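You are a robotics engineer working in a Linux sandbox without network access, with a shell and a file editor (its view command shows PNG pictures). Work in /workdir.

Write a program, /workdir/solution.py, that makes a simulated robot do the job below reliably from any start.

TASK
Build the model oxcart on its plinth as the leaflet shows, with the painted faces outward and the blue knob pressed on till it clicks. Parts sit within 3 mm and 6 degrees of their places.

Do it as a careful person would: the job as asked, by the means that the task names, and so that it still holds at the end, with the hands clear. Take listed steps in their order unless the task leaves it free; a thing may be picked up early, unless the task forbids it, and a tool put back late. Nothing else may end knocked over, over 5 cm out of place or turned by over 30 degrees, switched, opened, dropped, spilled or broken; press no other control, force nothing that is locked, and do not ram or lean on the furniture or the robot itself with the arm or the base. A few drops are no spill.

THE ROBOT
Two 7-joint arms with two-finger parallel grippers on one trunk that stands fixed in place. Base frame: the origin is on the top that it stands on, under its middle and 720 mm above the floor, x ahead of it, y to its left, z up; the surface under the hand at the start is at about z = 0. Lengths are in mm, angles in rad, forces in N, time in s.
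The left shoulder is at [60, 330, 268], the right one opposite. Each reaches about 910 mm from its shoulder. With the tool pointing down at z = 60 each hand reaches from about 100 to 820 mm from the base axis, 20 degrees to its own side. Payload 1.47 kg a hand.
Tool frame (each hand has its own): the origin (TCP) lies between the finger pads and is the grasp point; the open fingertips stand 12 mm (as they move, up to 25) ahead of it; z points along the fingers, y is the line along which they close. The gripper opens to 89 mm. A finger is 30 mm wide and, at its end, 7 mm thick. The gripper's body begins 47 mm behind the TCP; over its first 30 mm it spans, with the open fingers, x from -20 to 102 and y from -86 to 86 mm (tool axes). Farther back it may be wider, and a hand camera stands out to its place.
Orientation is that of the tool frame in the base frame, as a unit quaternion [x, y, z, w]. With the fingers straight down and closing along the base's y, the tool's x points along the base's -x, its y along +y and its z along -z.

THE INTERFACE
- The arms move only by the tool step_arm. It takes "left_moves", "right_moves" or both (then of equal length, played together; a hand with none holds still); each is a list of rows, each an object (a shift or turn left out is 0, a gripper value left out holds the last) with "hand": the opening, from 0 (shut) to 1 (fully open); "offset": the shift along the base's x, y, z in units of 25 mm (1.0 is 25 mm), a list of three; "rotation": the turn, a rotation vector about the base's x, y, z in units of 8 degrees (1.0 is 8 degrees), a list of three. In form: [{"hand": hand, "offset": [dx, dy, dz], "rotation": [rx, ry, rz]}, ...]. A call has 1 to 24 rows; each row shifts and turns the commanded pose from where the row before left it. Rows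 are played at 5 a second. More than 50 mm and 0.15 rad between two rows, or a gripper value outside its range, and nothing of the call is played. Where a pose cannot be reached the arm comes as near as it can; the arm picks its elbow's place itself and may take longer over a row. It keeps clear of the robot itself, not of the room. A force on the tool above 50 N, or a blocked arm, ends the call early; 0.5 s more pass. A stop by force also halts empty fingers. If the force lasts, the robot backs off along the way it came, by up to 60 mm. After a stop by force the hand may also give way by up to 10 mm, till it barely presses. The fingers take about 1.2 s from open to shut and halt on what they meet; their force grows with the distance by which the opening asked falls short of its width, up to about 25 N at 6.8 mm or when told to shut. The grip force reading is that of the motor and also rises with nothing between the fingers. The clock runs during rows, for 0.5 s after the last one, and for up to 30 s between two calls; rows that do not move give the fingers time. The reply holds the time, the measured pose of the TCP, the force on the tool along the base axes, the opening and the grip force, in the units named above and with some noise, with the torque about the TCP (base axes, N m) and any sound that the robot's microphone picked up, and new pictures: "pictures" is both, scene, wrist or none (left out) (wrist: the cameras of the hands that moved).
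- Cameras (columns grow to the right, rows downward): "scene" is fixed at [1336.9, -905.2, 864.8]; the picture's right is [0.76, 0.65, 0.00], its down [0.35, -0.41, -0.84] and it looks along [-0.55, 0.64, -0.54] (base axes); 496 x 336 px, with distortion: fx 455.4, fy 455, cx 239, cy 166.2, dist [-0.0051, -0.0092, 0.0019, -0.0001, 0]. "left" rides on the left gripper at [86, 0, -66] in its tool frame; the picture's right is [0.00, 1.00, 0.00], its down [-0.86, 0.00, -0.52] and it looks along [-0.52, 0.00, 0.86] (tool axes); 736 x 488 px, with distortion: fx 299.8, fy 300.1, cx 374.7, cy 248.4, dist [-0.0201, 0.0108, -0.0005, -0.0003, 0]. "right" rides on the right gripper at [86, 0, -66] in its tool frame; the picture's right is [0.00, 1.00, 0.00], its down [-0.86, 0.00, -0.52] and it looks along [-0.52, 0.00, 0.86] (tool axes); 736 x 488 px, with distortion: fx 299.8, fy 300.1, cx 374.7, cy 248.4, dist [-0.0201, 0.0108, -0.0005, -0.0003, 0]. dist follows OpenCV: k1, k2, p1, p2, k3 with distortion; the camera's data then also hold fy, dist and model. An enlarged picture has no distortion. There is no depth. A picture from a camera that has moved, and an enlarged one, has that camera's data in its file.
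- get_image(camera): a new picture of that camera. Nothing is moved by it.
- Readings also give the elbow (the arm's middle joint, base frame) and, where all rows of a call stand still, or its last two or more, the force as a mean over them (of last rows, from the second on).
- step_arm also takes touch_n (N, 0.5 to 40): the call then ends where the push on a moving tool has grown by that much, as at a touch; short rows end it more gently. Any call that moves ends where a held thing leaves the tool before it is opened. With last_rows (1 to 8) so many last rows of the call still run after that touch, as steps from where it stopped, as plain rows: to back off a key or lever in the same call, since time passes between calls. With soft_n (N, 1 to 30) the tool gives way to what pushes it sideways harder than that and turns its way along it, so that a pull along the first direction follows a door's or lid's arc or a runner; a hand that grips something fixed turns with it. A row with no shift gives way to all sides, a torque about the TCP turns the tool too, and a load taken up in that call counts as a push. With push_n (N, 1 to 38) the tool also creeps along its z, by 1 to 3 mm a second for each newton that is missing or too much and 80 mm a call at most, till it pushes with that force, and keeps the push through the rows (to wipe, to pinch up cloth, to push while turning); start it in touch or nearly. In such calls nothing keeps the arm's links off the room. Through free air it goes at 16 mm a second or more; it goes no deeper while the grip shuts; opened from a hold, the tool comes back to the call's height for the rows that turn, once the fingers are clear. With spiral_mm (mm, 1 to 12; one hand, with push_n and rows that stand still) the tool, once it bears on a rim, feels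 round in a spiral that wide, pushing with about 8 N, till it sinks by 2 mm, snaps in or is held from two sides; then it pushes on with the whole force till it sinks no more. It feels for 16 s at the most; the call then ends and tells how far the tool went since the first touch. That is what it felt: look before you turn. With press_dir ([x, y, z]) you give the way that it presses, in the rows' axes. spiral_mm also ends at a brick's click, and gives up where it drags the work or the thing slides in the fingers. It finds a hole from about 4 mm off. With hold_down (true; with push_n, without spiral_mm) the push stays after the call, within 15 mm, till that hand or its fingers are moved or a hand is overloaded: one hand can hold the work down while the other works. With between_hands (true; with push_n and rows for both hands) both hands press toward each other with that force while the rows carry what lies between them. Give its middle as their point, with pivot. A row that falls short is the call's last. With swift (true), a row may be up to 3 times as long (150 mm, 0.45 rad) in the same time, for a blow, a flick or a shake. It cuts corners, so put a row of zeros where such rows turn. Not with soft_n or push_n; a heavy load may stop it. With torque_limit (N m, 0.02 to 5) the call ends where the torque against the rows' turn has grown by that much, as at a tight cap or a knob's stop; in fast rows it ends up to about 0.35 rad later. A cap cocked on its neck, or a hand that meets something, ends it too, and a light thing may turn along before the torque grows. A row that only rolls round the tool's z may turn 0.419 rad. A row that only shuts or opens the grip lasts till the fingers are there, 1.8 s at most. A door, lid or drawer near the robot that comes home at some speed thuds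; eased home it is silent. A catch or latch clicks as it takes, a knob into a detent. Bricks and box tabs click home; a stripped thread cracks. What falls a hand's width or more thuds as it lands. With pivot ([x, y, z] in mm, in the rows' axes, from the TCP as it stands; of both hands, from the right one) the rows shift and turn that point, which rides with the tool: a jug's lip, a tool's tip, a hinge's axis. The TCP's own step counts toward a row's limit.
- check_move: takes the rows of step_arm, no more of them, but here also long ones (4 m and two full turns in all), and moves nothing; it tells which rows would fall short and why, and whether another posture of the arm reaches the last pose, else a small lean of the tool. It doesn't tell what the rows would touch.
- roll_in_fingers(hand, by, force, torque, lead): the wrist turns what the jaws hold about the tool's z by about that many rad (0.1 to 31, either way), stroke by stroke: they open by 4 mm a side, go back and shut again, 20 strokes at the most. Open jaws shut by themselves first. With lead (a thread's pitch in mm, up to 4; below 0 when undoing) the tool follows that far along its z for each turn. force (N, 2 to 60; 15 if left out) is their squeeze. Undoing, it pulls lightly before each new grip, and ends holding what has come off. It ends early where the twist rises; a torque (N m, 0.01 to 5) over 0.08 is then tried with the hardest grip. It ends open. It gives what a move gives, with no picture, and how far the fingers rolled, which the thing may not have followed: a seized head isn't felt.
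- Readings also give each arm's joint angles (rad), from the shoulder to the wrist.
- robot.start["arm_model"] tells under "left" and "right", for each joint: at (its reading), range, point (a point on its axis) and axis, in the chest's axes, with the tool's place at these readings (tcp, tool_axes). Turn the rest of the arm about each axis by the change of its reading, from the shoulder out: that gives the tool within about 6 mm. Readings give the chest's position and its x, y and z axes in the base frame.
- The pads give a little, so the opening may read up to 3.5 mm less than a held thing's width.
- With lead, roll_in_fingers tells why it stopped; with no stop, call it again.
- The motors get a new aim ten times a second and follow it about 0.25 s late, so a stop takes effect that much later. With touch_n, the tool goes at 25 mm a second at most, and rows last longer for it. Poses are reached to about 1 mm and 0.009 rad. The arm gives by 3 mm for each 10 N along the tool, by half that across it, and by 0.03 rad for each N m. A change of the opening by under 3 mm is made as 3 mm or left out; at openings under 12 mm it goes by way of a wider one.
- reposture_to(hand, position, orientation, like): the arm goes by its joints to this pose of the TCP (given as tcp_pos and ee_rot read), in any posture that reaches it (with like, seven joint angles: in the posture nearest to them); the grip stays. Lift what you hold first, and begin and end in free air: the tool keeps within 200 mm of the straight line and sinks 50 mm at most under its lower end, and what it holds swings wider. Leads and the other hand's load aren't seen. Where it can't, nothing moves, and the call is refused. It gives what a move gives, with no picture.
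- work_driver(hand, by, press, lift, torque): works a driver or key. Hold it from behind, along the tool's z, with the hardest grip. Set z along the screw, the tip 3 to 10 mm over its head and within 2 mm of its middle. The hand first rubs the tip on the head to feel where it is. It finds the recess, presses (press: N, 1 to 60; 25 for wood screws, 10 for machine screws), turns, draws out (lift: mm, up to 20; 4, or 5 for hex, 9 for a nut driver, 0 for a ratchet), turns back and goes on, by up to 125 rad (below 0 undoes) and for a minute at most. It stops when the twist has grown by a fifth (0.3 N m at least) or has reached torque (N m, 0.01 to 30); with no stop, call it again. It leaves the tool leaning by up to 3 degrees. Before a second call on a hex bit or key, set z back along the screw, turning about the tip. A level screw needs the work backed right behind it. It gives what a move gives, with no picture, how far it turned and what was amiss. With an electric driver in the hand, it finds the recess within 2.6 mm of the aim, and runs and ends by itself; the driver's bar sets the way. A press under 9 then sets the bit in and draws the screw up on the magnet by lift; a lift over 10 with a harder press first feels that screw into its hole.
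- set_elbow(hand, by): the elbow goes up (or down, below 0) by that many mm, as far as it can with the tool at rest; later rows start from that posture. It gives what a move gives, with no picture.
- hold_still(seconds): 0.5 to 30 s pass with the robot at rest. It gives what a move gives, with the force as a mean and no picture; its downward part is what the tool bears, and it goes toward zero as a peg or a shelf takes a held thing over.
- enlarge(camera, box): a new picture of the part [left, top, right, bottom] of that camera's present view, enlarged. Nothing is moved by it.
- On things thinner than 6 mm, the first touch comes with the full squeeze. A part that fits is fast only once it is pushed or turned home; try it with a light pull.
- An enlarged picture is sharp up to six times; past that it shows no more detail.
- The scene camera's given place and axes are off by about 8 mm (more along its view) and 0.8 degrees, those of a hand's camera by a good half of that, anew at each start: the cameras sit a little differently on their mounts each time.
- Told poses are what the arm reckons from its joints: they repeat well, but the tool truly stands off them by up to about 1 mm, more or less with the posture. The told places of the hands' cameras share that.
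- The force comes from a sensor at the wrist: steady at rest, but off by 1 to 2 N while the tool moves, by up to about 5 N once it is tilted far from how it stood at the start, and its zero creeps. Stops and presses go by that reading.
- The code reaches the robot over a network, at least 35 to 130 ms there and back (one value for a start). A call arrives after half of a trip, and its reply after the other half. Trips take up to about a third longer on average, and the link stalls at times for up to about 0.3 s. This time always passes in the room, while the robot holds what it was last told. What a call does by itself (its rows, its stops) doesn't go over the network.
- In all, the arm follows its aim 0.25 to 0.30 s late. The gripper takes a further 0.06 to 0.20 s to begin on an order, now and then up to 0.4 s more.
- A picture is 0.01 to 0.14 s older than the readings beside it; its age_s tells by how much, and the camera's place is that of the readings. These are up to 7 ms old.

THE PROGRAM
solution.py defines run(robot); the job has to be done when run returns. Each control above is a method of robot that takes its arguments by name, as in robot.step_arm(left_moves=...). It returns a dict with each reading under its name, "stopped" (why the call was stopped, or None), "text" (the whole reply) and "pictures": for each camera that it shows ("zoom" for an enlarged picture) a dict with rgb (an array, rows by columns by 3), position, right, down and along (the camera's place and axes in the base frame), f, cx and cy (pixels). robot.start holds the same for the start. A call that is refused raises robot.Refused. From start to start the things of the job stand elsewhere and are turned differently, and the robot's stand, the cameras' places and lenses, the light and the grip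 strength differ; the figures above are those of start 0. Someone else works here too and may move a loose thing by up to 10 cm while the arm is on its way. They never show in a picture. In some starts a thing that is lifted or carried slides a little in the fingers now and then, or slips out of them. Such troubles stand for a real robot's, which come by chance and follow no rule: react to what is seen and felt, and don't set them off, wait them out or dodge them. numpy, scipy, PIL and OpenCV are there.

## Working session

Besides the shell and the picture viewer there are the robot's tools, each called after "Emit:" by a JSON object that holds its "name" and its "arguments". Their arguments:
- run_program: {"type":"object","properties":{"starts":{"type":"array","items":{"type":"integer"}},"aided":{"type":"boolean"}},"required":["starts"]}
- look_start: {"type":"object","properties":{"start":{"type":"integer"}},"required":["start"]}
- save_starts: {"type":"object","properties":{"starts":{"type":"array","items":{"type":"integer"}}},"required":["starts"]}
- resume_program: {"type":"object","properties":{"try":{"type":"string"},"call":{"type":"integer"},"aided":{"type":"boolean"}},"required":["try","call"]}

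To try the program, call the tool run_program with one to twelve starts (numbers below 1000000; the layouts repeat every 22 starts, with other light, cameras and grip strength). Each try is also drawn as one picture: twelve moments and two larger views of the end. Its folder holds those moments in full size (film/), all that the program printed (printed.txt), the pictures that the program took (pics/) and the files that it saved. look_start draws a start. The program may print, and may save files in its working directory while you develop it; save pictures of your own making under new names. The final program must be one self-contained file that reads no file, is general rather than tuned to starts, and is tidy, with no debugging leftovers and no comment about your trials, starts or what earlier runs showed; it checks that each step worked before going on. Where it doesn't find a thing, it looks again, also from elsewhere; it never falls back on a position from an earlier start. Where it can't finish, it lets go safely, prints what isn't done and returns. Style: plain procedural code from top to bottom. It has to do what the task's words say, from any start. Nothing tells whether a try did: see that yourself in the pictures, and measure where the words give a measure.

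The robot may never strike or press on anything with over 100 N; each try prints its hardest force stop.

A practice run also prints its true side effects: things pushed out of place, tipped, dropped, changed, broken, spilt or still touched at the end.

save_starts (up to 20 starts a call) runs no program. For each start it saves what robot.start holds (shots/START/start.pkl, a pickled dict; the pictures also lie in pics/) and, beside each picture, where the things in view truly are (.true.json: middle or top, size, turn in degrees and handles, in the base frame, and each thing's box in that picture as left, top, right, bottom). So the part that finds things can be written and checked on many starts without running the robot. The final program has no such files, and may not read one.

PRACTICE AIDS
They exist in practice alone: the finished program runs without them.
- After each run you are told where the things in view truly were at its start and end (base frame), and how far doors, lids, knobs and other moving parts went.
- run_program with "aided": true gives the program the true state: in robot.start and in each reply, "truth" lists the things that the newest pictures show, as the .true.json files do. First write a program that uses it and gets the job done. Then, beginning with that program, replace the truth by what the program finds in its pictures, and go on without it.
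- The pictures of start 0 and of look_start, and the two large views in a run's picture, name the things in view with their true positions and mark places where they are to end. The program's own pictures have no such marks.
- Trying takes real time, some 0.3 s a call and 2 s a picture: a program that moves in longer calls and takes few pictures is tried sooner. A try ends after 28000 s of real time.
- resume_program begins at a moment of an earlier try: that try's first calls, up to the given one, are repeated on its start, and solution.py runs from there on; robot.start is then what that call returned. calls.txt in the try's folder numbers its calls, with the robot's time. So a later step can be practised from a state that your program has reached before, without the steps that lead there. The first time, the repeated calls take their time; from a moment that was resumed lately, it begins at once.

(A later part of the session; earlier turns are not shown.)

```bash
cd /workdir; cat src/d_fit.py src/g_look.py
```

```text
# ---------------------------------------------------------------- fitting things to pictures

def slack(shifts, degrees):
    """How far a pose may plausibly be off: mm along and degrees about the three axes."""
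    return np.r_[np.broadcast_to(shifts, 3), np.radians(np.broadcast_to(degrees, 3))]


FREE, RESTING = slack(20, 20), slack((20, 20, 0.5), (0.4, 0.4, 20))
STANCE_SLACK, MOUNT_SLACK = slack(0.45, 0.08), slack((4, 4, 8), 0.5)
SPIN_AXIS = dict(wheel=Y, pin=Z, sack=Z, knob=Z)


def seat(thing, parent, pose, play):
    """Ties a thing to its parent: None for the table, a hand's name, or another thing."""
    thing.update(parent=parent, seat=pose, step=np.zeros(6), slack=play)
    return thing


def step_frame(thing, stances=None):
    """The frame in which a thing's step from its seat counts: its parent's axes at its own origin."""
    parent = thing["parent"]
    if parent is None:
        frame = np.eye(4)
    elif isinstance(parent, str):
        frame = tool_pose((stances or STATE["stances"])[parent])
    else:
        frame = pose_of(parent, stances)
    return frame @ shift(*thing["seat"][:3, 3])


def pose_of(thing, stances=None):
    return step_frame(thing, stances) @ twist(thing["step"]) @ shift(*-thing["seat"][:3, 3]) @ thing["seat"]


def set_pose(thing, pose):
    """Puts a thing at a pose, keeping its seat. A round thing is not turned about its own axis."""
    axis = SPIN_AXIS.get(thing["kind"], np.zeros(3))
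    pose = pose @ twist(np.r_[0, 0, 0, axis * (untwist(inverse(pose) @ pose_of(thing))[3:] @ axis)])
    thing["step"] = untwist(inverse(step_frame(thing)) @ pose @ inverse(thing["seat"]) @ shift(*thing["seat"][:3, 3]))
    return thing


def centre_of(thing):
    return carry(pose_of(thing), shape_of(thing["kind"])["centre"])


def cloud_of(thing):
    return carry(pose_of(thing), shape_of(thing["kind"])["cloud"])


def root_of(thing):
    """The lowest of the things on which a thing sits."""
    return root_of(thing["parent"]) if isinstance(thing["parent"], dict) else thing


def among(thing, things):
    return any(thing is member for member in things)


def blockers_in(view, but=None):
    """The shapes and poses of all that may hide something in this view."""
    stances = view["stances"]
    return ([(hand_shape(round(stance["width"]), hand != view["hand"]), tool_pose(stance)) for hand, stance in stances.items()]
            + [(shape_of(thing["kind"]), pose_of(thing, stances))
               for thing in STATE["things"] if thing is not but and not root_of(thing).get("lost")])


def seen_outline(thing, view):
    """The outline of a thing in a view, or None where it is too far off or too little of it shows."""
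    pose, shape = pose_of(thing, view["stances"]), shape_of(thing["kind"])
    centre = carry(inverse(camera_pose(view)) @ pose, shape["centre"])
    if np.linalg.norm(centre) > 560 + shape["radius"] or np.linalg.norm(centre[:2]) > 1.5 * centre[2] + 1.8 * shape["radius"]:
        return None
    line = outline(shape, pose, view, [] if thing["kind"] == "fingers" else blockers_in(view, thing))
    return line if len(line["points"]) > 4 else None


def movers_of(thing, view):
    """Every unknown that moves a thing in a view: (unknown, frame of its step, sign)."""
    stances = view["stances"]
    own = stances[view["hand"]]
    movers = [(STATE["mounts"][view["hand"]], camera_pose(view), -1), (own["error"], tool_pose(own), -1)]
    while isinstance(thing, dict):
        movers.append((thing, shift(*pose_of(thing, stances)[:3, 3] - step_frame(thing, stances)[:3, 3]) @ step_frame(thing, stances), 1))
        thing = thing["parent"]
    return movers + ([(stances[thing]["error"], tool_pose(stances[thing]), 1)] if thing else [])


def adjust(views, things, unknowns, reaches, more=()):
    """Moves the unknowns (things, tool errors, camera mounts) till the things' outlines lie on the pictures' edges.

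    Each reach is how far (mm) one round looks for edges; more holds further (view, thing) pairs.
    Returns each unknown's remaining uncertainty.
    """
    columns = {id(unknown): slice(6 * i, 6 * i + 6) for i, unknown in enumerate(unknowns)}
    stiffness = np.concatenate([unknown["slack"] for unknown in unknowns]) ** -2
    for reach in reaches:
        matrix, pull = np.diag(stiffness), -stiffness * np.concatenate([unknown["step"] for unknown in unknowns])
        for view, thing in [*itertools.product(views, things), *more]:
            line = seen_outline(thing, view)
            if line is None:
                continue
            pose = pose_of(thing, view["stances"])
            gaps, clarity, fitting = find_edges(view, inverse(camera_pose(view)) @ pose, line, reach)
            weights = clarity * fitting / ((1.5 * line["pixel"]) ** 2 + 0.25 ** 2)
            weights /= (1 + (gaps / np.maximum(reach / 4, 0.6 * line["pixel"])) ** 2) ** 1.5
            points, across = carry(pose, line["points"]), line["across"] @ pose[:3, :3].T
            slopes = []
            for unknown, frame, sign in movers_of(thing, view):
                if id(unknown) in columns:
                    rates = np.c_[across @ frame[:3, :3], np.cross(points - frame[:3, 3], across) @ frame[:3, :3]]
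                    slopes.append((columns[id(unknown)], sign * rates))
            for rows, first in slopes:
                pull[rows] += first.T @ (weights * gaps)
                for others, second in slopes:
                    matrix[rows, others] += first.T @ (weights[:, None] * second)
        for unknown in unknowns:
            if unknown.get("kind") in SPIN_AXIS:
                spin = np.r_[0, 0, 0, (twist(unknown["step"]) @ unknown["seat"])[:3, :3] @ SPIN_AXIS[unknown["kind"]]]
                matrix[columns[id(unknown)], columns[id(unknown)]] += 1e8 * np.outer(spin, spin)
        change = np.linalg.solve(matrix, pull)
        for unknown in unknowns:
            step, further = unknown["step"], change[columns[id(unknown)]]
            unknown["step"] = np.r_[step[:3] + further[:3], untwist(twist(further) @ twist(step))[3:]]
    return np.sqrt(np.diag(np.linalg.inv(matrix))).reshape(-1, 6)


def errors_in(views):
    """The errors of the told tool poses that bear on these views, each once."""
    return list({id(stance["error"]): stance["error"] for view in views for stance in view["stances"].values()}.values())


def calibrate_on_fingers(views):
    """Finds how a camera sits on its hand from where the open fingers stand in all of its pictures."""
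    view = dict(views[0], rgb=np.sort([np.minimum(view["rgb"], 120) for view in views], axis=0)[-3:].mean(0))
    fingers, mount = seat(dict(kind="fingers"), view["hand"], np.eye(4), FREE), STATE["mounts"][view["hand"]]
    line = seen_outline(fingers, view)
    points, across = line["points"][line["rim"]], line["across"][line["rim"]]
    light = np.log(view["rgb"].max(2) + 10)

    def contrast(offset):
        to_camera = inverse(view["on_tool"] @ shift(*offset))
        inner, outer = (sample(light, project(view, to_camera, points[None] + k * across)) for k in (-1.5, 1.5))
        return np.minimum(outer - inner, 0.6).mean()

    offsets = list(itertools.product(np.arange(-15, 16, 1.5), np.arange(-15, 16, 1.5), np.arange(-27, 28, 3.0)))
    mount["step"] = np.r_[max(offsets, key=contrast), 0, 0, 0]
    adjust([view], [fingers], [mount], (2.5, 2, 1.5, 1, 1))
    return view, fingers


# ---------------------------------------------------------------- looking

LOOSE_PARTS = ("yoke", "bar", "bar", "sack", "sack", "knob", "pin", "pin")
# Views of the left half of the table: the spot looked at, the heading from which, and the lean.
SURVEY = [(380, 400, 180, 35), (540, 240, 135, 35), (540, 400, 90, 20), (520, 40, 45, 20),
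          (620, 240, 0, 20), (470, 300, 315, 10), (380, 80, 270, 35), (460, 320, 225, 35)]
CONVINCING = 0.22


def look(hand, zoom_on=None):
    """A view from a hand's camera: all of it, or enlarged about a spot."""
    call("hold_still", seconds=0.5)
    if zoom_on is None:
        view = make_view(hand, call("get_image", camera=hand)["pictures"][hand], STATE["stances"])
        STATE["lenses"][hand] = dict(hand=hand, lens=view["lens"], on_tool=view["on_tool"], size=np.array(view["rgb"].shape[1::-1]))
        return view
    whole = dict(STATE["lenses"][hand], stances=STATE["stances"])
    part = whole["size"] * np.clip(100 / np.linalg.norm(camera_pose(whole)[:3, 3] - zoom_on), 0.25, 0.6)
    corner = np.clip(project(whole, inverse(camera_pose(whole)), zoom_on) - part / 2, 0, whole["size"] - part)
    reply = call("enlarge", camera=hand, box=[int(n) for n in (*corner, *corner + part)])
    return make_view(hand, reply["pictures"]["zoom"], STATE["stances"])


def viewpoint(spot, heading, lean, distance):
    """The tool pose whose camera sees a spot from this heading, lean and distance."""
    return shift(*spot) @ turn(Z, heading) @ turn(Y, lean - 20) @ DOWN @ shift(*-CAMERA_AT - distance * turn(Y, -20)[:3, 2])


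def go_and_see(hand, targets, eyes, distances, sweep=()):
    """Puts a free hand where its camera sees these points, from a direction unlike those of the given eyes.

    It keeps out of the sweep, the (shape, pose) pairs through which the other hand is going to move.
    """
    around, options, spot = surroundings(hand), [], targets.mean(0)
    around["cloud"] = np.concatenate([around["cloud"]] + [carry(pose, shape["cloud"]) for shape, pose in sweep])
    set_width(hand, WIDEST)
    for heading, lean, distance in itertools.product(range(0, 360, 30), (15, 35, 55), distances):
        pose = viewpoint(spot, heading, lean, distance)
        eye = carry(pose, CAMERA_AT)
        alike = max([(unit(eye - spot) @ unit(earlier - spot)) ** 2 for earlier in eyes], default=0)
        cost = 4 * max(alike - 0.3, 0) + 6 * hidden(targets, eye, around["shapes"]).mean() + distance / 150 + abs(lean - 35) / 100
        options.append((cost + apart(tool(hand), pose)[1] / 600, pose))
    for _, pose in sorted(options, key=lambda option: option[0]):
        angles = angles_for(hand, pose)
        if strain(hand, angles) < 1 and load_gap(hand, pose, around, 30) == 30 and arm_gap(hand, angles, around) > 30:
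            try:
                travel(hand, pose)
                return True
            except NoWay:
                continue
    return False


def views_of(spot, count, distances, enlarged=False):
    """Views of a spot from several directions, by the free hand that is nearest to it."""
    hand = HANDS[int(spot[1] < 0)]
    hand = other(hand) if held_by(hand) else hand
    park(other(hand))
    views, targets = [], spot + 6 * np.array([X, Y, Z, -X, -Y])
    while len(views) < count and go_and_see(hand, targets, [camera_pose(view)[:3, 3] for view in views], distances):
        views.append(look(hand, spot if enlarged else None))
    return views


def survey_views():
    """Views of the whole table, each hand seeing its own half."""
    views = []
    for hand, side in zip(HANDS, SIGNS):
        park(other(hand))
        for x, y, heading, lean in SURVEY * (not held_by(hand)):
            set_width(hand, WIDEST)
            try:
                travel(hand, viewpoint((x, side * y, 0), side * heading, lean, 370))
                views.append(look(hand))
            except Trouble:
                continue
    return views


def find(kind, views, area, anyhow=False, hints=()):
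    """A thing of this kind that is not yet known, or None. A doubtful one is looked at from nearer by."""
    tried = []
    for score, thing in search(kind, views, area, anyhow, hints):
        spot = centre_of(thing)
        if score > 2 * CONVINCING or score > CONVINCING and shape_of(kind)["radius"] > 150:
            return thing
        if score > -0.03 and all(np.linalg.norm(spot - earlier) > 30 for earlier in tried):
            tried.append(spot)
            reach = 15 + shape_of(kind)["radius"] / 2
            closer = views_of(spot, 3, (190, 250, 320) if reach < 70 else (370,), reach < 30)
            for score, thing in search(kind, closer, np.array([spot[:2] - reach, spot[:2] + reach]), reach < 70, [pose_of(thing)])[:1]:
                if score > CONVINCING:
                    return thing
    return None


def find_anywhere(kind, views):
    """Finds a thing in these views of the table or else in new ones."""
    for attempt in range(3):
        thing = find(kind, views, table_area(), attempt > 0 and shape_of(kind)["radius"] < 150)
        if thing:
            return thing
        if attempt == 1:
            views = [view for spot in itertools.product((330, 620), (-420, -140, 140, 420)) for view in views_of(np.r_[spot, 0], 2, (300,))]
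    raise Missing(f"a {kind} is nowhere to be seen")


def joint_agreement(things, views):
    """The share of these things' outlines that the views bear out."""
    edges, _, counts = np.transpose([agreement(thing, views) for thing in things])
    return edges @ counts / (counts.sum() + 1)


def fit_widely(things, views, asides, reaches):
    """Fits the first of the things, on which the others sit, from each of these (x, y) shifts, and keeps the best fit."""
    start, fits = things[0]["step"], []
    for aside in asides:
        things[0]["step"] = start + (*aside, 0, 0, 0, 0)
        adjust(views, things, things[:1], reaches)
        fits.append((joint_agreement(things, views), things[0]["step"]))
    things[0]["step"] = max(fits, key=lambda fit: fit[0])[1]


def survey():
    """Learns how the cameras sit and where all things are."""
    views, fingers = survey_views(), []
    for hand in HANDS:
        own = [view for view in views if view["hand"] == hand]
        balance_colours(own)
        fingers.append(calibrate_on_fingers(own))
    fit_widely([STATE["tables"]], views, [(0, aside) for aside in (-45, -15, 15, 45)], (30, 20, 12, 6, 3))
    for tray, parts in HOLDERS.items():
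        holder = find_anywhere("full_" + tray, views)
        seat(holder, None, pose_of(holder), RESTING)["kind"] = tray
        STATE["things"] += [holder] + [seat(dict(kind=kind), holder, place, slack((1.5, 1, 0.7), (2, 1, 1))) for kind, place in parts]
    STATE["built"]["plinth"] = find_anywhere("plinth", views)
    STATE["things"].append(STATE["built"]["plinth"])
    things = STATE["things"][1:]
    adjust(views, things, things + errors_in(views) + list(STATE["mounts"].values()), (6, 4, 3, 2, 2), fingers)
    for kind in ("leaflet", *LOOSE_PARTS):
        STATE["things"].append(find_anywhere(kind, views))


def find_again(thing):
    """Looks for a lost thing, first near the spot where it was and then all over the table."""
    near = centre_of(thing)[:2]
    views = views_of(np.r_[np.clip(near, (300, -480), (660, 480)), 20], 3, (300, 350))
    area = np.clip([near - 180, near + 180], *table_area())
    found = (find(thing["kind"], views, area, False, [pose_of(thing)]) or find(thing["kind"], views, area, True)
             or find_anywhere(thing["kind"], survey_views()))
    thing.update(found, lost=False)
```

```bash
cd /workdir; cat src/j_floor.py; cat dev/t40.py; cat dev/build.py; cat dev/wrap.py
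```

```text
# ---------------------------------------------------------------- the floor, which is too wide for one hand

def floor_hands(pose, spare):
    """Both hands with shut fingers at the two ends of the floor. The left one takes the far end, and leans where that needs its reach."""
    pose = max(equal_poses("floor", pose), key=lambda equal: equal[0, 0] + equal[1, 0])
    far_end = centre_of(STATE["built"]["plinth"])[:2] + (83 - 50 * pose_of(STATE["built"]["plinth"])[0, 0], 0)
    lean = np.clip((np.linalg.norm(far_end - arm_spine("left", np.zeros(7))[0, :2]) - 665) / 3, 0, 14)
    at_end = shift(83 + spare, 0, 5.3) @ turn(Y, 3)
    return dict(left=pose @ at_end @ turn(X, -lean) @ turn(Z, -90) @ FINGERTIP, right=pose @ HALF_TURN @ at_end @ turn(Z, -90) @ FINGERTIP)


def make_room(pose, margin):
    """Sets aside what would be in the way of the floor at this pose, or of the hands at its ends."""
    hands = [(hand_shape(0), at) for spare in (0, 4) for at in floor_hands(pose, spare).values()]
    clear_away([(shape_of("floor"), pose)] + hands, margin=margin)


def see_floor(floor, views):
    """Fits the loose floor to these views."""
    seat(floor, None, pose_of(floor), slack((20, 20, 1), (1, 1, 20)))
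    refit(views, [floor])
    if make_sure_of(floor, views, slack((10, 3, 0.5), (0.5, 0.5, 3)), pose_of(floor)) < CONVINCING:
        lose(floor, "is not where it was")


def drag_floor(floor):
    """Draws the floor away from its tray's rim with a fingertip, to make room for a hand behind it."""
    hand, tray = "left", pose_of(next(thing for thing in STATE["things"] if thing["kind"] == "body_tray"))
    for attempt in range(5):
        in_tray = (inverse(tray) @ pose_of(floor))[:3, 3]
        if in_tray[0] > 21.5 or np.linalg.norm(in_tray - (0, 0, 16)) > 40:
            return
        way = shift(*(25.5 - in_tray[0]) * tray[:3, 0])
        make_room(way @ pose_of(floor), 3)
        press = tray @ shift(31 + max(in_tray[0], 0) * 0.8, in_tray[1], 26) @ turn(Z, -90) @ FINGERTIP
        point_at(hand, press)
        see_floor(floor, [look(hand)])
        drag(hand, press, 3 + attempt, way)
        set_pose(floor, shift(*-2 * tray[:3, 0]) @ way @ pose_of(floor))
        see_floor(floor, [look(hand)])
    raise Trouble("the floor does not come away from the tray's rim")


def floor_forces(zero):
    """How hard the hands squeeze the floor, and how hard something under it pushes back."""
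    call("hold_still", seconds=0.5)
    left, right = (STATE["stances"][hand]["force"] - zero[hand] for hand in HANDS)
    return (left - right) @ unit((tool("left") - tool("right"))[:3, 3]) / 2, (left + right)[2]


def squeeze_floor(floor):
    """Takes the floor between the backs of both hands' fingers. Returns the hands' force readings without it."""
    make_room(pose_of(floor), 1)
    park("left")
    for hand in ("right", "left"):
        set_width(hand, 0)
        travel(hand, shift(0, 0, 40) @ floor_hands(pose_of(floor), 2)[hand])
    see_floor(floor, [look(hand) for hand in HANDS])
    pose, goals = pose_of(floor), floor_hands(pose_of(floor), 2)
    move({hand: shift(0, 0, 16) @ goals[hand] for hand in HANDS}, 10, touch_n=12)
    move(goals, 2, touch_n=5)
    if max((tool(hand) - goals[hand])[2, 3] for hand in HANDS) > 2.5:
        move({hand: shift(0, 0, 40) @ goals[hand] for hand in HANDS}, 10)
        lose(floor, "leaves the fingers no room")
    call("hold_still", seconds=0.5)
    zero, along = {hand: STATE["stances"][hand]["force"] for hand in HANDS}, unit((goals["left"] - goals["right"])[:3, 3])
    for _ in range(8):
        missing = 13 - floor_forces(zero)[0]
        if missing < 2:
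            break
        move({hand: shift(*-side * min(missing / 3.5, 2.5) * along) @ aim_of(hand) for hand, side in zip(HANDS, SIGNS)}, 1)
    pose = shift(*((tool("left") + tool("right"))[:3, 3] / 2 - pose[:3, 3]) @ along * along) @ pose
    seat(floor, "left", inverse(tool("left")) @ pose, slack((2, 1, 2), (1, 2, 1)))
    return zero


def carry_floor(floor, goal, pace, zero):
    """Moves the floor to a pose between both hands. Returns how hard something pushes it up there."""
    start, aims = pose_of(floor), {hand: aim_of(hand) for hand in HANDS}
    pieces = int(apart(start, goal)[1] / 10) + 1
    for piece in range(1, pieces + 1):
        if move({hand: between(start, goal, piece / pieces) @ inverse(start) @ aims[hand] for hand in HANDS}, pace):
            break
    squeeze, support = floor_forces(zero)
    if squeeze < 4:
        raise Trouble("the floor slipped from between the hands")
    return support


def lower_floor(floor, chassis, place, zero):
    """Lowers the floor onto the chassis' pegs. Returns whether they entered its holes."""
    for attempt in range(6):
        nudge = shift(*STATE["dice"].normal(0, 0.25 * attempt, 2))
        for height in (16, 13, 13):
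            views = [look(hand) for hand in HANDS]
            refit(views, list(STATE["built"].values()) + [floor])
            make_sure_of(floor, views, slack((1, 5, 3), (6, 1, 2)), pose_of(floor))
            carry_floor(floor, pose_of(chassis) @ place @ shift(0, 0, height) @ nudge, 8, zero)
        if all(carry_floor(floor, pose_of(chassis) @ place @ shift(0, 0, height) @ nudge, 2, zero) < 6 for height in (7, 4)):
            carry_floor(floor, pose_of(chassis) @ place @ shift(0, 0, 0.5), 2, zero)
            return True
        carry_floor(floor, pose_of(chassis) @ place @ shift(0, 0, 16), 4, zero)
    return False


def lay_floor(name, chassis, place):
    """Sets the floor on the chassis, or back where it lay if it will not go on."""
    floor, laid = loose_parts("floor")[0], False
    drag_floor(floor)
    zero = squeeze_floor(floor)
    start = pose_of(floor)
    place = min(equal_poses("floor", place), key=lambda equal: apart(start, pose_of(chassis) @ equal)[1])
    way = [start, shift(0, 0, 20) @ start, shift(0, 0, 150 - start[2, 3]) @ start, pose_of(chassis) @ place @ shift(0, 0, 67)]
    try:
        for pose, pace in zip(way[1:], (5, 15, 15)):
            carry_floor(floor, pose, pace, zero)
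        laid = lower_floor(floor, chassis, place, zero)
        for pose in [] if laid else way[::-1]:
            carry_floor(floor, pose, 8, zero)
    finally:
        pose, along = pose_of(floor), unit((tool("left") - tool("right"))[:3, 3])
        seat(floor, None, pose, FREE)["lost"] = not laid
        move({hand: shift(*side * 6 * along) @ tool(hand) for hand, side in zip(HANDS, SIGNS)}, 2)
        move({hand: shift(0, 0, 70) @ aim_of(hand) for hand in HANDS}, 15)
    if not laid:
        raise Trouble("the floor does not go onto its pegs")
    set_pose(seat(floor, chassis, place, slack(3, 4)), pose)
    set_width("left", PEEPING)
    confirm(name, floor, watch_cart("left", floor, None))
import pickle,glob,os,sys
from soldev import *
names=['left_wheel','right_wheel','left_pin','floor','left_side','front_gate','front_sack','front_bar','yoke','knob','press','end']
print(' '*12,*[n[-6:].rjust(6) for n in names],'  | worst offsets from the plinth at the end')
for d in sorted(glob.glob('/workdir/runs/%s_start*'%sys.argv[1])):
    out=[]
    for n in names:
        try: st=pickle.load(open(f'{d}/s_{n}.pkl','rb'))[1]
        except Exception: out.append('     -'); continue
        STATE.clear(); STATE.update(st); B=STATE['built']
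        out.append('%6.1f'%carry(inverse(pose_of(B['plinth']))@pose_of(B['chassis']),np.array([176.1,0,0]))[1] if 'chassis' in B else '     -')
    nominal={'plinth':np.eye(4)}; off=[]
    for name,parent,place in STEPS:
        nominal[name]=nominal[parent]@place
        if name in B:
            c=shape_of(B[name]['kind'])['centre']
            dv=carry(inverse(pose_of(B['plinth'])),centre_of(B[name]))-carry(nominal[name],c)
            if name=='knob': dv[2]=0
            off.append((round(np.linalg.norm(dv),1),name))
    print(os.path.basename(d).ljust(12),*out,' |',*[f'{n} {v}' for v,n in sorted(off)[::-1][:4]])
"""build.py [dev [until=NAME] [resume=RUN:step] [extra=FILE]] | final"""
import glob,sys,zlib,base64,pickle
src=''.join(open(f).read() for f in sorted(glob.glob('/workdir/src/[a-z]_*.py')))
open('/workdir/dev/sol.py','w').write(src)
dev=src+open('/workdir/dev/wrap.py').read()
open('/workdir/dev/soldev.py','w').write(dev)
if len(sys.argv)>1:
    o=dict(a.split('=') for a in sys.argv[2:])
    if 'until' in o: dev+=f"DEV['until']={o['until'].replace('_',' ')!r}\n"
    if 'resume' in o:
        r,s=o['resume'].split(':'); b=open(glob.glob(f'/workdir/runs/{r}/s_{s}.pkl')[0],'rb').read()
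        dev+=f"DEV['resume']={base64.b64encode(zlib.compress(b))!r}\n"; print('resume at call',pickle.loads(b)[0])
    if 'extra' in o: dev+=open(o['extra']).read()
    open('/workdir/solution.py','w').write(dev if sys.argv[1]=='dev' else src)


# ================================================================ dev wrapper
import pickle, time, zlib, base64, traceback, os
np.set_printoptions(precision=2, suppress=True, linewidth=200)
DEV = dict(n=0, replies=[], t0=time.process_time(), draw=True, out='.', truth={})
def log(*a):
    DEV.setdefault('f', None)
    if DEV['f'] is None: DEV['f'] = open(DEV['out'] + '/log.txt', 'w')
    print(*a, file=DEV['f'], flush=True)
def deg(s): return np.array(s) * [1, 1, 1, 57.3, 57.3, 57.3]
def brief(P): return np.r_[P[:3, 3], np.degrees(np.arctan2(P[1, 0], P[0, 0])), np.degrees(np.arccos(np.clip(abs(P[2, 2]), 0, 1)))].round(1)
def short(s): return 'TOUCH' if 'changed by as much' in s else s[:150]
_call = call
def call(control, **kw):
    r = _call(control, **kw); DEV['n'] += 1
    DEV['replies'].append((control, {k: ({c: {a: b for a, b in p.items() if a != 'rgb'} for c, p in v.items()} if k == 'pictures' and v else v) for k, v in r.items()}))
    for t in r.get('truth') or []: DEV['truth'][t['name'], DEV['n']] = t
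    if control in ('step_arm', 'reposture_to', 'hold_still'):
        hs = [h for h in HANDS if h + '_moves' in kw or kw.get('hand') == h] or DEV.get('last', HANDS); DEV['last'] = hs
        s = ' '.join(f"{h[0]}{brief(tool(h))} w{STATE['stances'][h]['width']:.1f} F{STATE['stances'][h]['force'].round(1)}" for h in hs)
        rows = kw.get(hs[0] + '_moves', [])
        log(f"   {DEV['n']} {control[:4]}{len(rows) or ''}", *[f'{k}={v}' for k, v in kw.items() if k.endswith(('_n', '_mm'))], s, short(r['stopped'] or ''), *[l for l in r['text'].split('\n') if any(w in l.lower() for w in ('sound', 'heard', 'click', 'thud', 'microph', 'leant'))], 'room %.0f' % min(shoulder_room(h, STATE['stances'][h]['angles']) for h in hs) if min(shoulder_room(h, STATE['stances'][h]['angles']) for h in hs) < 8 else '')
        if 'leant' in r['text']: DEV.setdefault('leant', []).append(DEV['n'])
    return r
_make_view = make_view
def make_view(*a):
    v = _make_view(*a); v['n'] = DEV['n']; return v
def overlay(v, things, tag=''):
    if not DEV['draw']: return
    im = np.clip(v['rgb'] * 1.15, 0, 255).astype(np.uint8)
    for t in things:
        line = seen_outline(t, v)
        if line is None: continue
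        for p in project(v, inverse(camera_pose(v)) @ pose_of(t, v['stances']), line['points']):
            cv2.circle(im, tuple((p * 16).round().astype(int)), 10, (0, 255, 0) if isinstance(t['parent'], str) else (0, 255, 255), -1, cv2.LINE_AA, 4)
    cv2.putText(im, f"{v['n']} {tag}", (3, 15), 0, 0.55, (255, 255, 0)); cv2.imwrite(f"{DEV['out']}/o{v['n']:04d}.jpg", im[..., ::-1], [1, 88])
_refit = refit
def refit(views, things, *a):
    before = [pose_of(t) for t in things]
    _refit(views, things, *a)
    for v in views: overlay(v, things, DEV.get('step', ''))
    log('  fit', [v['n'] for v in views], *[f"{t['kind']}{deg(untwist(inverse(b) @ pose_of(t))).round(1)}{np.array(agreement(t, views))}" for t, b in zip(things, before) if t is things[-1] or t is things[0] or t is DEV.get('target')])
_search = search
def search(kind, views, *a):
    f = _search(kind, views, *a); log(' search', kind, len(views), *[f'{s:.2f}{brief(pose_of(t)).round()}' for s, t in f[:3]], 'cpu %.0f' % (time.process_time() - DEV['t0']))
    return f
_take = take
def take(plan):
    DEV['target'] = plan['thing']
    log(' take', plan['thing']['kind'], 'HANDOVER' * ('meeting' in plan), plan['hand'], brief(pose_of(plan['thing'])), 'tool', brief(pose_of(plan['thing']) @ plan['tool']), 'cost %.2f' % plan['cost'], 'open', plan['opening'], 'cpu %.0f' % (time.process_time() - DEV['t0']))
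    return _take(plan)
_confirm = confirm
def confirm(name, thing, views):
    before = deg(thing['step'])
    try: return _confirm(name, thing, views)
    finally: log(' confirm', name, before, deg(thing['step']), np.array(agreement(thing, views)))
_inspect = inspect
def inspect():
    snapshot('inspect%d' % DEV['n']); n = DEV['n']; global refit
    def spy(views, things, *a):
        keep(views, things, *a)
        for k, t in STATE['built'].items(): log(' inspect', k, deg(t['step']).round(1), np.array(agreement(t, views)))
    keep, refit = refit, spy
    try: return _inspect()
    finally: refit = keep
_pk = press_knob
def press_knob():
    log('== press', DEV['n']); snapshot('press'); return _pk()
_put_down = put_down
def put_down(hand):
    log(' put_down', held_by(hand)[0]['kind']); DEV.setdefault('troubles', []).append(f"{DEV['n']}:put {held_by(hand)[0]['kind']}"); return _put_down(hand)
_push_home = push_home
def push_home(hand, kind, goal, way, spiral):
    log('  before', np.r_[np.cross(way, (tool(hand) - goal)[:3, 3]), deg(untwist(inverse(goal) @ tool(hand)))[3:]].round(1))
    left = _push_home(hand, kind, goal, way, spiral)
    log('  after', np.r_[np.cross(way, (tool(hand) - goal)[:3, 3]), deg(untwist(inverse(goal) @ tool(hand)))[3:]].round(1), 'left %.1f' % left); return left
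def _init(self, *a):
    Exception.__init__(self, *a); log(' TROUBLE', DEV['n'], str(a[0])[:150])
    if 'no clear way' in a[0] and 'go_and_see' in ''.join(traceback.format_stack()): return
    if 'nowhere' in a[0]: DEV['nowhere'] = DEV.get('nowhere', 0) + 1
    if DEV.get('nowhere', 0) > 2: raise SystemExit
    len(DEV.get('troubles', [])) < 30 and snapshot('t%d' % DEV['n']); DEV.setdefault('troubles', []).append(f"{DEV['n']}:{str(a[0])[4:40]}")
Trouble.__init__ = _init
def snapshot(name):
    pickle.dump((DEV['n'], {k: v for k, v in STATE.items() if k != 'robot'}), open(f"{DEV['out']}/s_{name.replace(' ', '_')}.pkl", 'wb'))
_build = build
def build(name, *a):
    if name == DEV.get('until') or len(DEV.get('troubles', [])) > 60: raise SystemExit
    if DEV.get('step') != name: snapshot(name)
    DEV['step'] = name; log('==', name, 'call', DEV['n'], 'cpu %.0f' % (time.process_time() - DEV['t0']))
    return _build(name, *a)
_begin = begin
def begin(robot):
    if 'resume' in DEV: STATE['robot'] = robot
    else: _begin(robot)
_survey = survey
def survey():
    if 'resume' in DEV:
        DEV['n'], state = pickle.loads(zlib.decompress(base64.b64decode(DEV['resume']))); STATE.update(state); STATE.setdefault('refused', []); return
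    _survey()
    log(' table', brief(pose_of(STATE['tables'])), ' mounts', *[deg(STATE['mounts'][h]['step']) for h in HANDS])
_run = run
def run(robot):
    try: _run(robot)
    except SystemExit: pass
    except Exception: log(traceback.format_exc()); print(traceback.format_exc()[-600:])
    finally:
        snapshot('end')
        pickle.dump((DEV['n'] - len(DEV['replies']), {k: v for k, v in robot.start.items() if k != 'pictures'}, DEV['replies'], DEV.get('resume')), open(DEV['out'] + '/replies.pkl', 'wb'))
        print('built', len(STATE['built']) - 1, 'calls', DEV['n'], 'cpu %.0f' % (time.process_time() - DEV['t0']), 'leant', DEV.get('leant', [])[:3], *DEV.get('troubles', [])[:5], sep=' ')
```

```bash
cd /workdir; ls runs | tail -14; ls runs/033_start97 | grep -v '^o[0-9]' | head -60; cat dev/endm.py; cat dev/e9.py; cd dev; ./py t40.py '033'
```

```text
032_start85
032_start87
033_start100
033_start101
033_start109
033_start81
033_start82
033_start83
033_start84
033_start86
033_start91
033_start95
033_start97
033_start99
calls.txt
film
film.png
log.txt
pics
printed.txt
replies.pkl
s_chassis.pkl
s_end.pkl
s_floor.pkl
s_front_bar.pkl
s_front_gate.pkl
s_front_sack.pkl
s_inspect876.pkl
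s_knob.pkl
s_left_pin.pkl
s_left_side.pkl
s_left_wheel.pkl
s_press.pkl
s_rear_bar.pkl
s_rear_gate.pkl
s_rear_sack.pkl
s_right_pin.pkl
s_right_side.pkl
s_right_wheel.pkl
s_t278.pkl
s_yoke.pkl
solution.py
"""endm.py RUN starts…: crops of the final inspection pictures about the cart"""
import sys,glob,re,pickle,numpy as np
from PIL import Image,ImageDraw
run=sys.argv[1]; rows=[]
import json,os
for s in sys.argv[2:]:
    d=f'/workdir/runs/{run}_start{s}'
    fs=sorted(glob.glob(d+'/pics/*.png'),key=lambda f:int(os.path.basename(f).split('_')[0]))[-4:]
    row=[]
    for f in fs:
        im=Image.open(f).convert('RGB'); w,h=im.size
        im=im.crop((w//2-160,h//2-200,w//2+160,h//2+70)); ImageDraw.Draw(im).text((3,3),s,fill=(255,255,0)); row.append(np.clip(np.array(im)*1.3,0,255).astype(np.uint8))
    rows.append(np.concatenate(row,1))
Image.fromarray(np.concatenate(rows,0)).save('/tmp/m.png')


# ---- practice only: let go of a part in mid-carry, to exercise the recovery
TEST = dict(rng=np.random.default_rng(int(time.time() * 1000) % 2 ** 31), due=None, done=[], share=0.27)
_take9, _play9, _build9 = take, play, build
def take(plan):
    name = DEV.get('step')
    if 'meeting' not in plan and name not in TEST['done'] and name.endswith(plan['thing']['kind']):
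        TEST['done'].append(name)
        TEST['due'] = [plan['hand'], int(TEST['rng'].integers(5, 42))] if TEST['rng'].random() < TEST['share'] else None
    return _take9(plan)
def play(rows, **options):
    due = TEST['due']
    if not due or due[0] not in rows or not held_by(due[0]) or len(rows) > 1:
        return _play9(rows, **options)
    hand = due[0]
    if len(rows[hand]) < due[1]:
        due[1] -= len(rows[hand]); return _play9(rows, **options)
    TEST['due'] = None; thing = held_by(hand)[0]
    _play9({hand: rows[hand][:due[1]]}, **options)
    log(' DROP', thing['kind'], brief(pose_of(thing))); DEV.setdefault('drops', []).append(f"{DEV['n']}:{thing['kind']}")
    call('step_arm', **{hand + '_moves': [dict(hand=float(min((thing['width'] + 8) / WIDEST, 1)))]})
    call('step_arm', **{hand + '_moves': [dict(hand=0.0)]})
    STATE['aims'][hand] = STATE['stances'][hand]['told']
    return 'stopped: the held thing has left the tool'
def build(name, *a):
    if DEV.get('step') != name:
        DEV['all'] = DEV.get('all', []) + DEV.get('troubles', []); DEV['troubles'] = []; TEST['due'] = None
    return _build9(name, *a)
_run9 = run
def run(robot):
    if not robot.start.get('truth'): TEST['share'] = 0
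    _run9(robot); print('drops', *DEV.get('drops', []), 'troubles', len(DEV.get('all', [])))
             _wheel _wheel ft_pin  floor t_side t_gate t_sack nt_bar   yoke   knob  press    end   | worst offsets from the plinth at the end
033_start100    0.6    0.1   -0.2   -0.5   -0.2   -0.2   -0.1   -0.6    0.1    1.9   -0.2    0.5  | right wheel 1.2 front bar 1.1 rear bar 1.0 rear gate 0.8
033_start101    2.0    2.7   -0.6   -1.5   -0.5   -1.1   -1.9   -1.6   -1.8   -1.0   -1.0   -1.7  | front gate 124.5 rear gate 123.7 rear bar 123.6 front bar 123.6
033_start109    1.0    0.1    0.8    1.7    0.4    0.3    0.9    0.6    0.2   -0.3    0.5   -0.5  | rear sack 2.9 front bar 1.9 front sack 1.7 rear bar 1.5
033_start81    -0.1   -3.5   -2.7   -3.5   -1.7   -1.2   -1.5   -1.5   -1.4   -1.2   -1.9   -3.2  | yoke 3.4 knob 3.3 left pin 1.6 chassis 1.6
033_start82    -0.4   -0.1    0.5    0.1    0.3    0.5   -0.1    0.2    0.2   -0.4   -0.4    0.7  | rear bar 1.3 rear gate 1.2 rear sack 1.0 front bar 1.0
033_start83    -0.4    0.5    1.3    1.0    0.4    0.4    0.1    0.2   -0.0   -0.0    0.2    0.1  | right wheel 1.4 rear gate 1.4 rear bar 1.2 front sack 1.2
033_start84     0.8    1.2    1.7    0.9    1.7    0.9    1.1   -0.2    1.8    1.7    2.0    1.5  | yoke 1.6 knob 1.4 right pin 1.2 left wheel 1.2
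033_start86    -0.6    3.1    1.8    2.7    1.0    0.9    0.8    1.0    0.5    0.6      -    1.3  | rear bar 1.6 front bar 1.3 rear gate 1.2 right pin 1.1
033_start91    -0.3   -0.8   -1.5   -0.3   -0.1   -0.0    0.0   -0.2    0.4    0.1    0.5    0.8  | rear bar 124.6 rear gate 124.1 front gate 123.8 front bar 123.3
033_start95     0.5    4.0    0.9    0.8    1.0    0.8    0.7    0.9    1.0    0.8    1.3    0.6  | rear gate 1.2 right side 0.9 rear bar 0.9 front bar 0.9
033_start97    -0.2   -1.3   -3.0   -3.7   -2.9   -2.4   -2.2   -1.2   -2.0   -2.6   -2.8   -3.2  | knob 3.2 yoke 3.0 front bar 2.4 rear bar 1.9
033_start99     0.0   -2.6   -3.0   -3.0   -3.2   -2.5   -3.0   -2.3   -3.3   -1.8   -2.2   -1.1  | front bar 1.4 yoke 1.3 left wheel 1.1 rear bar 1.0
```

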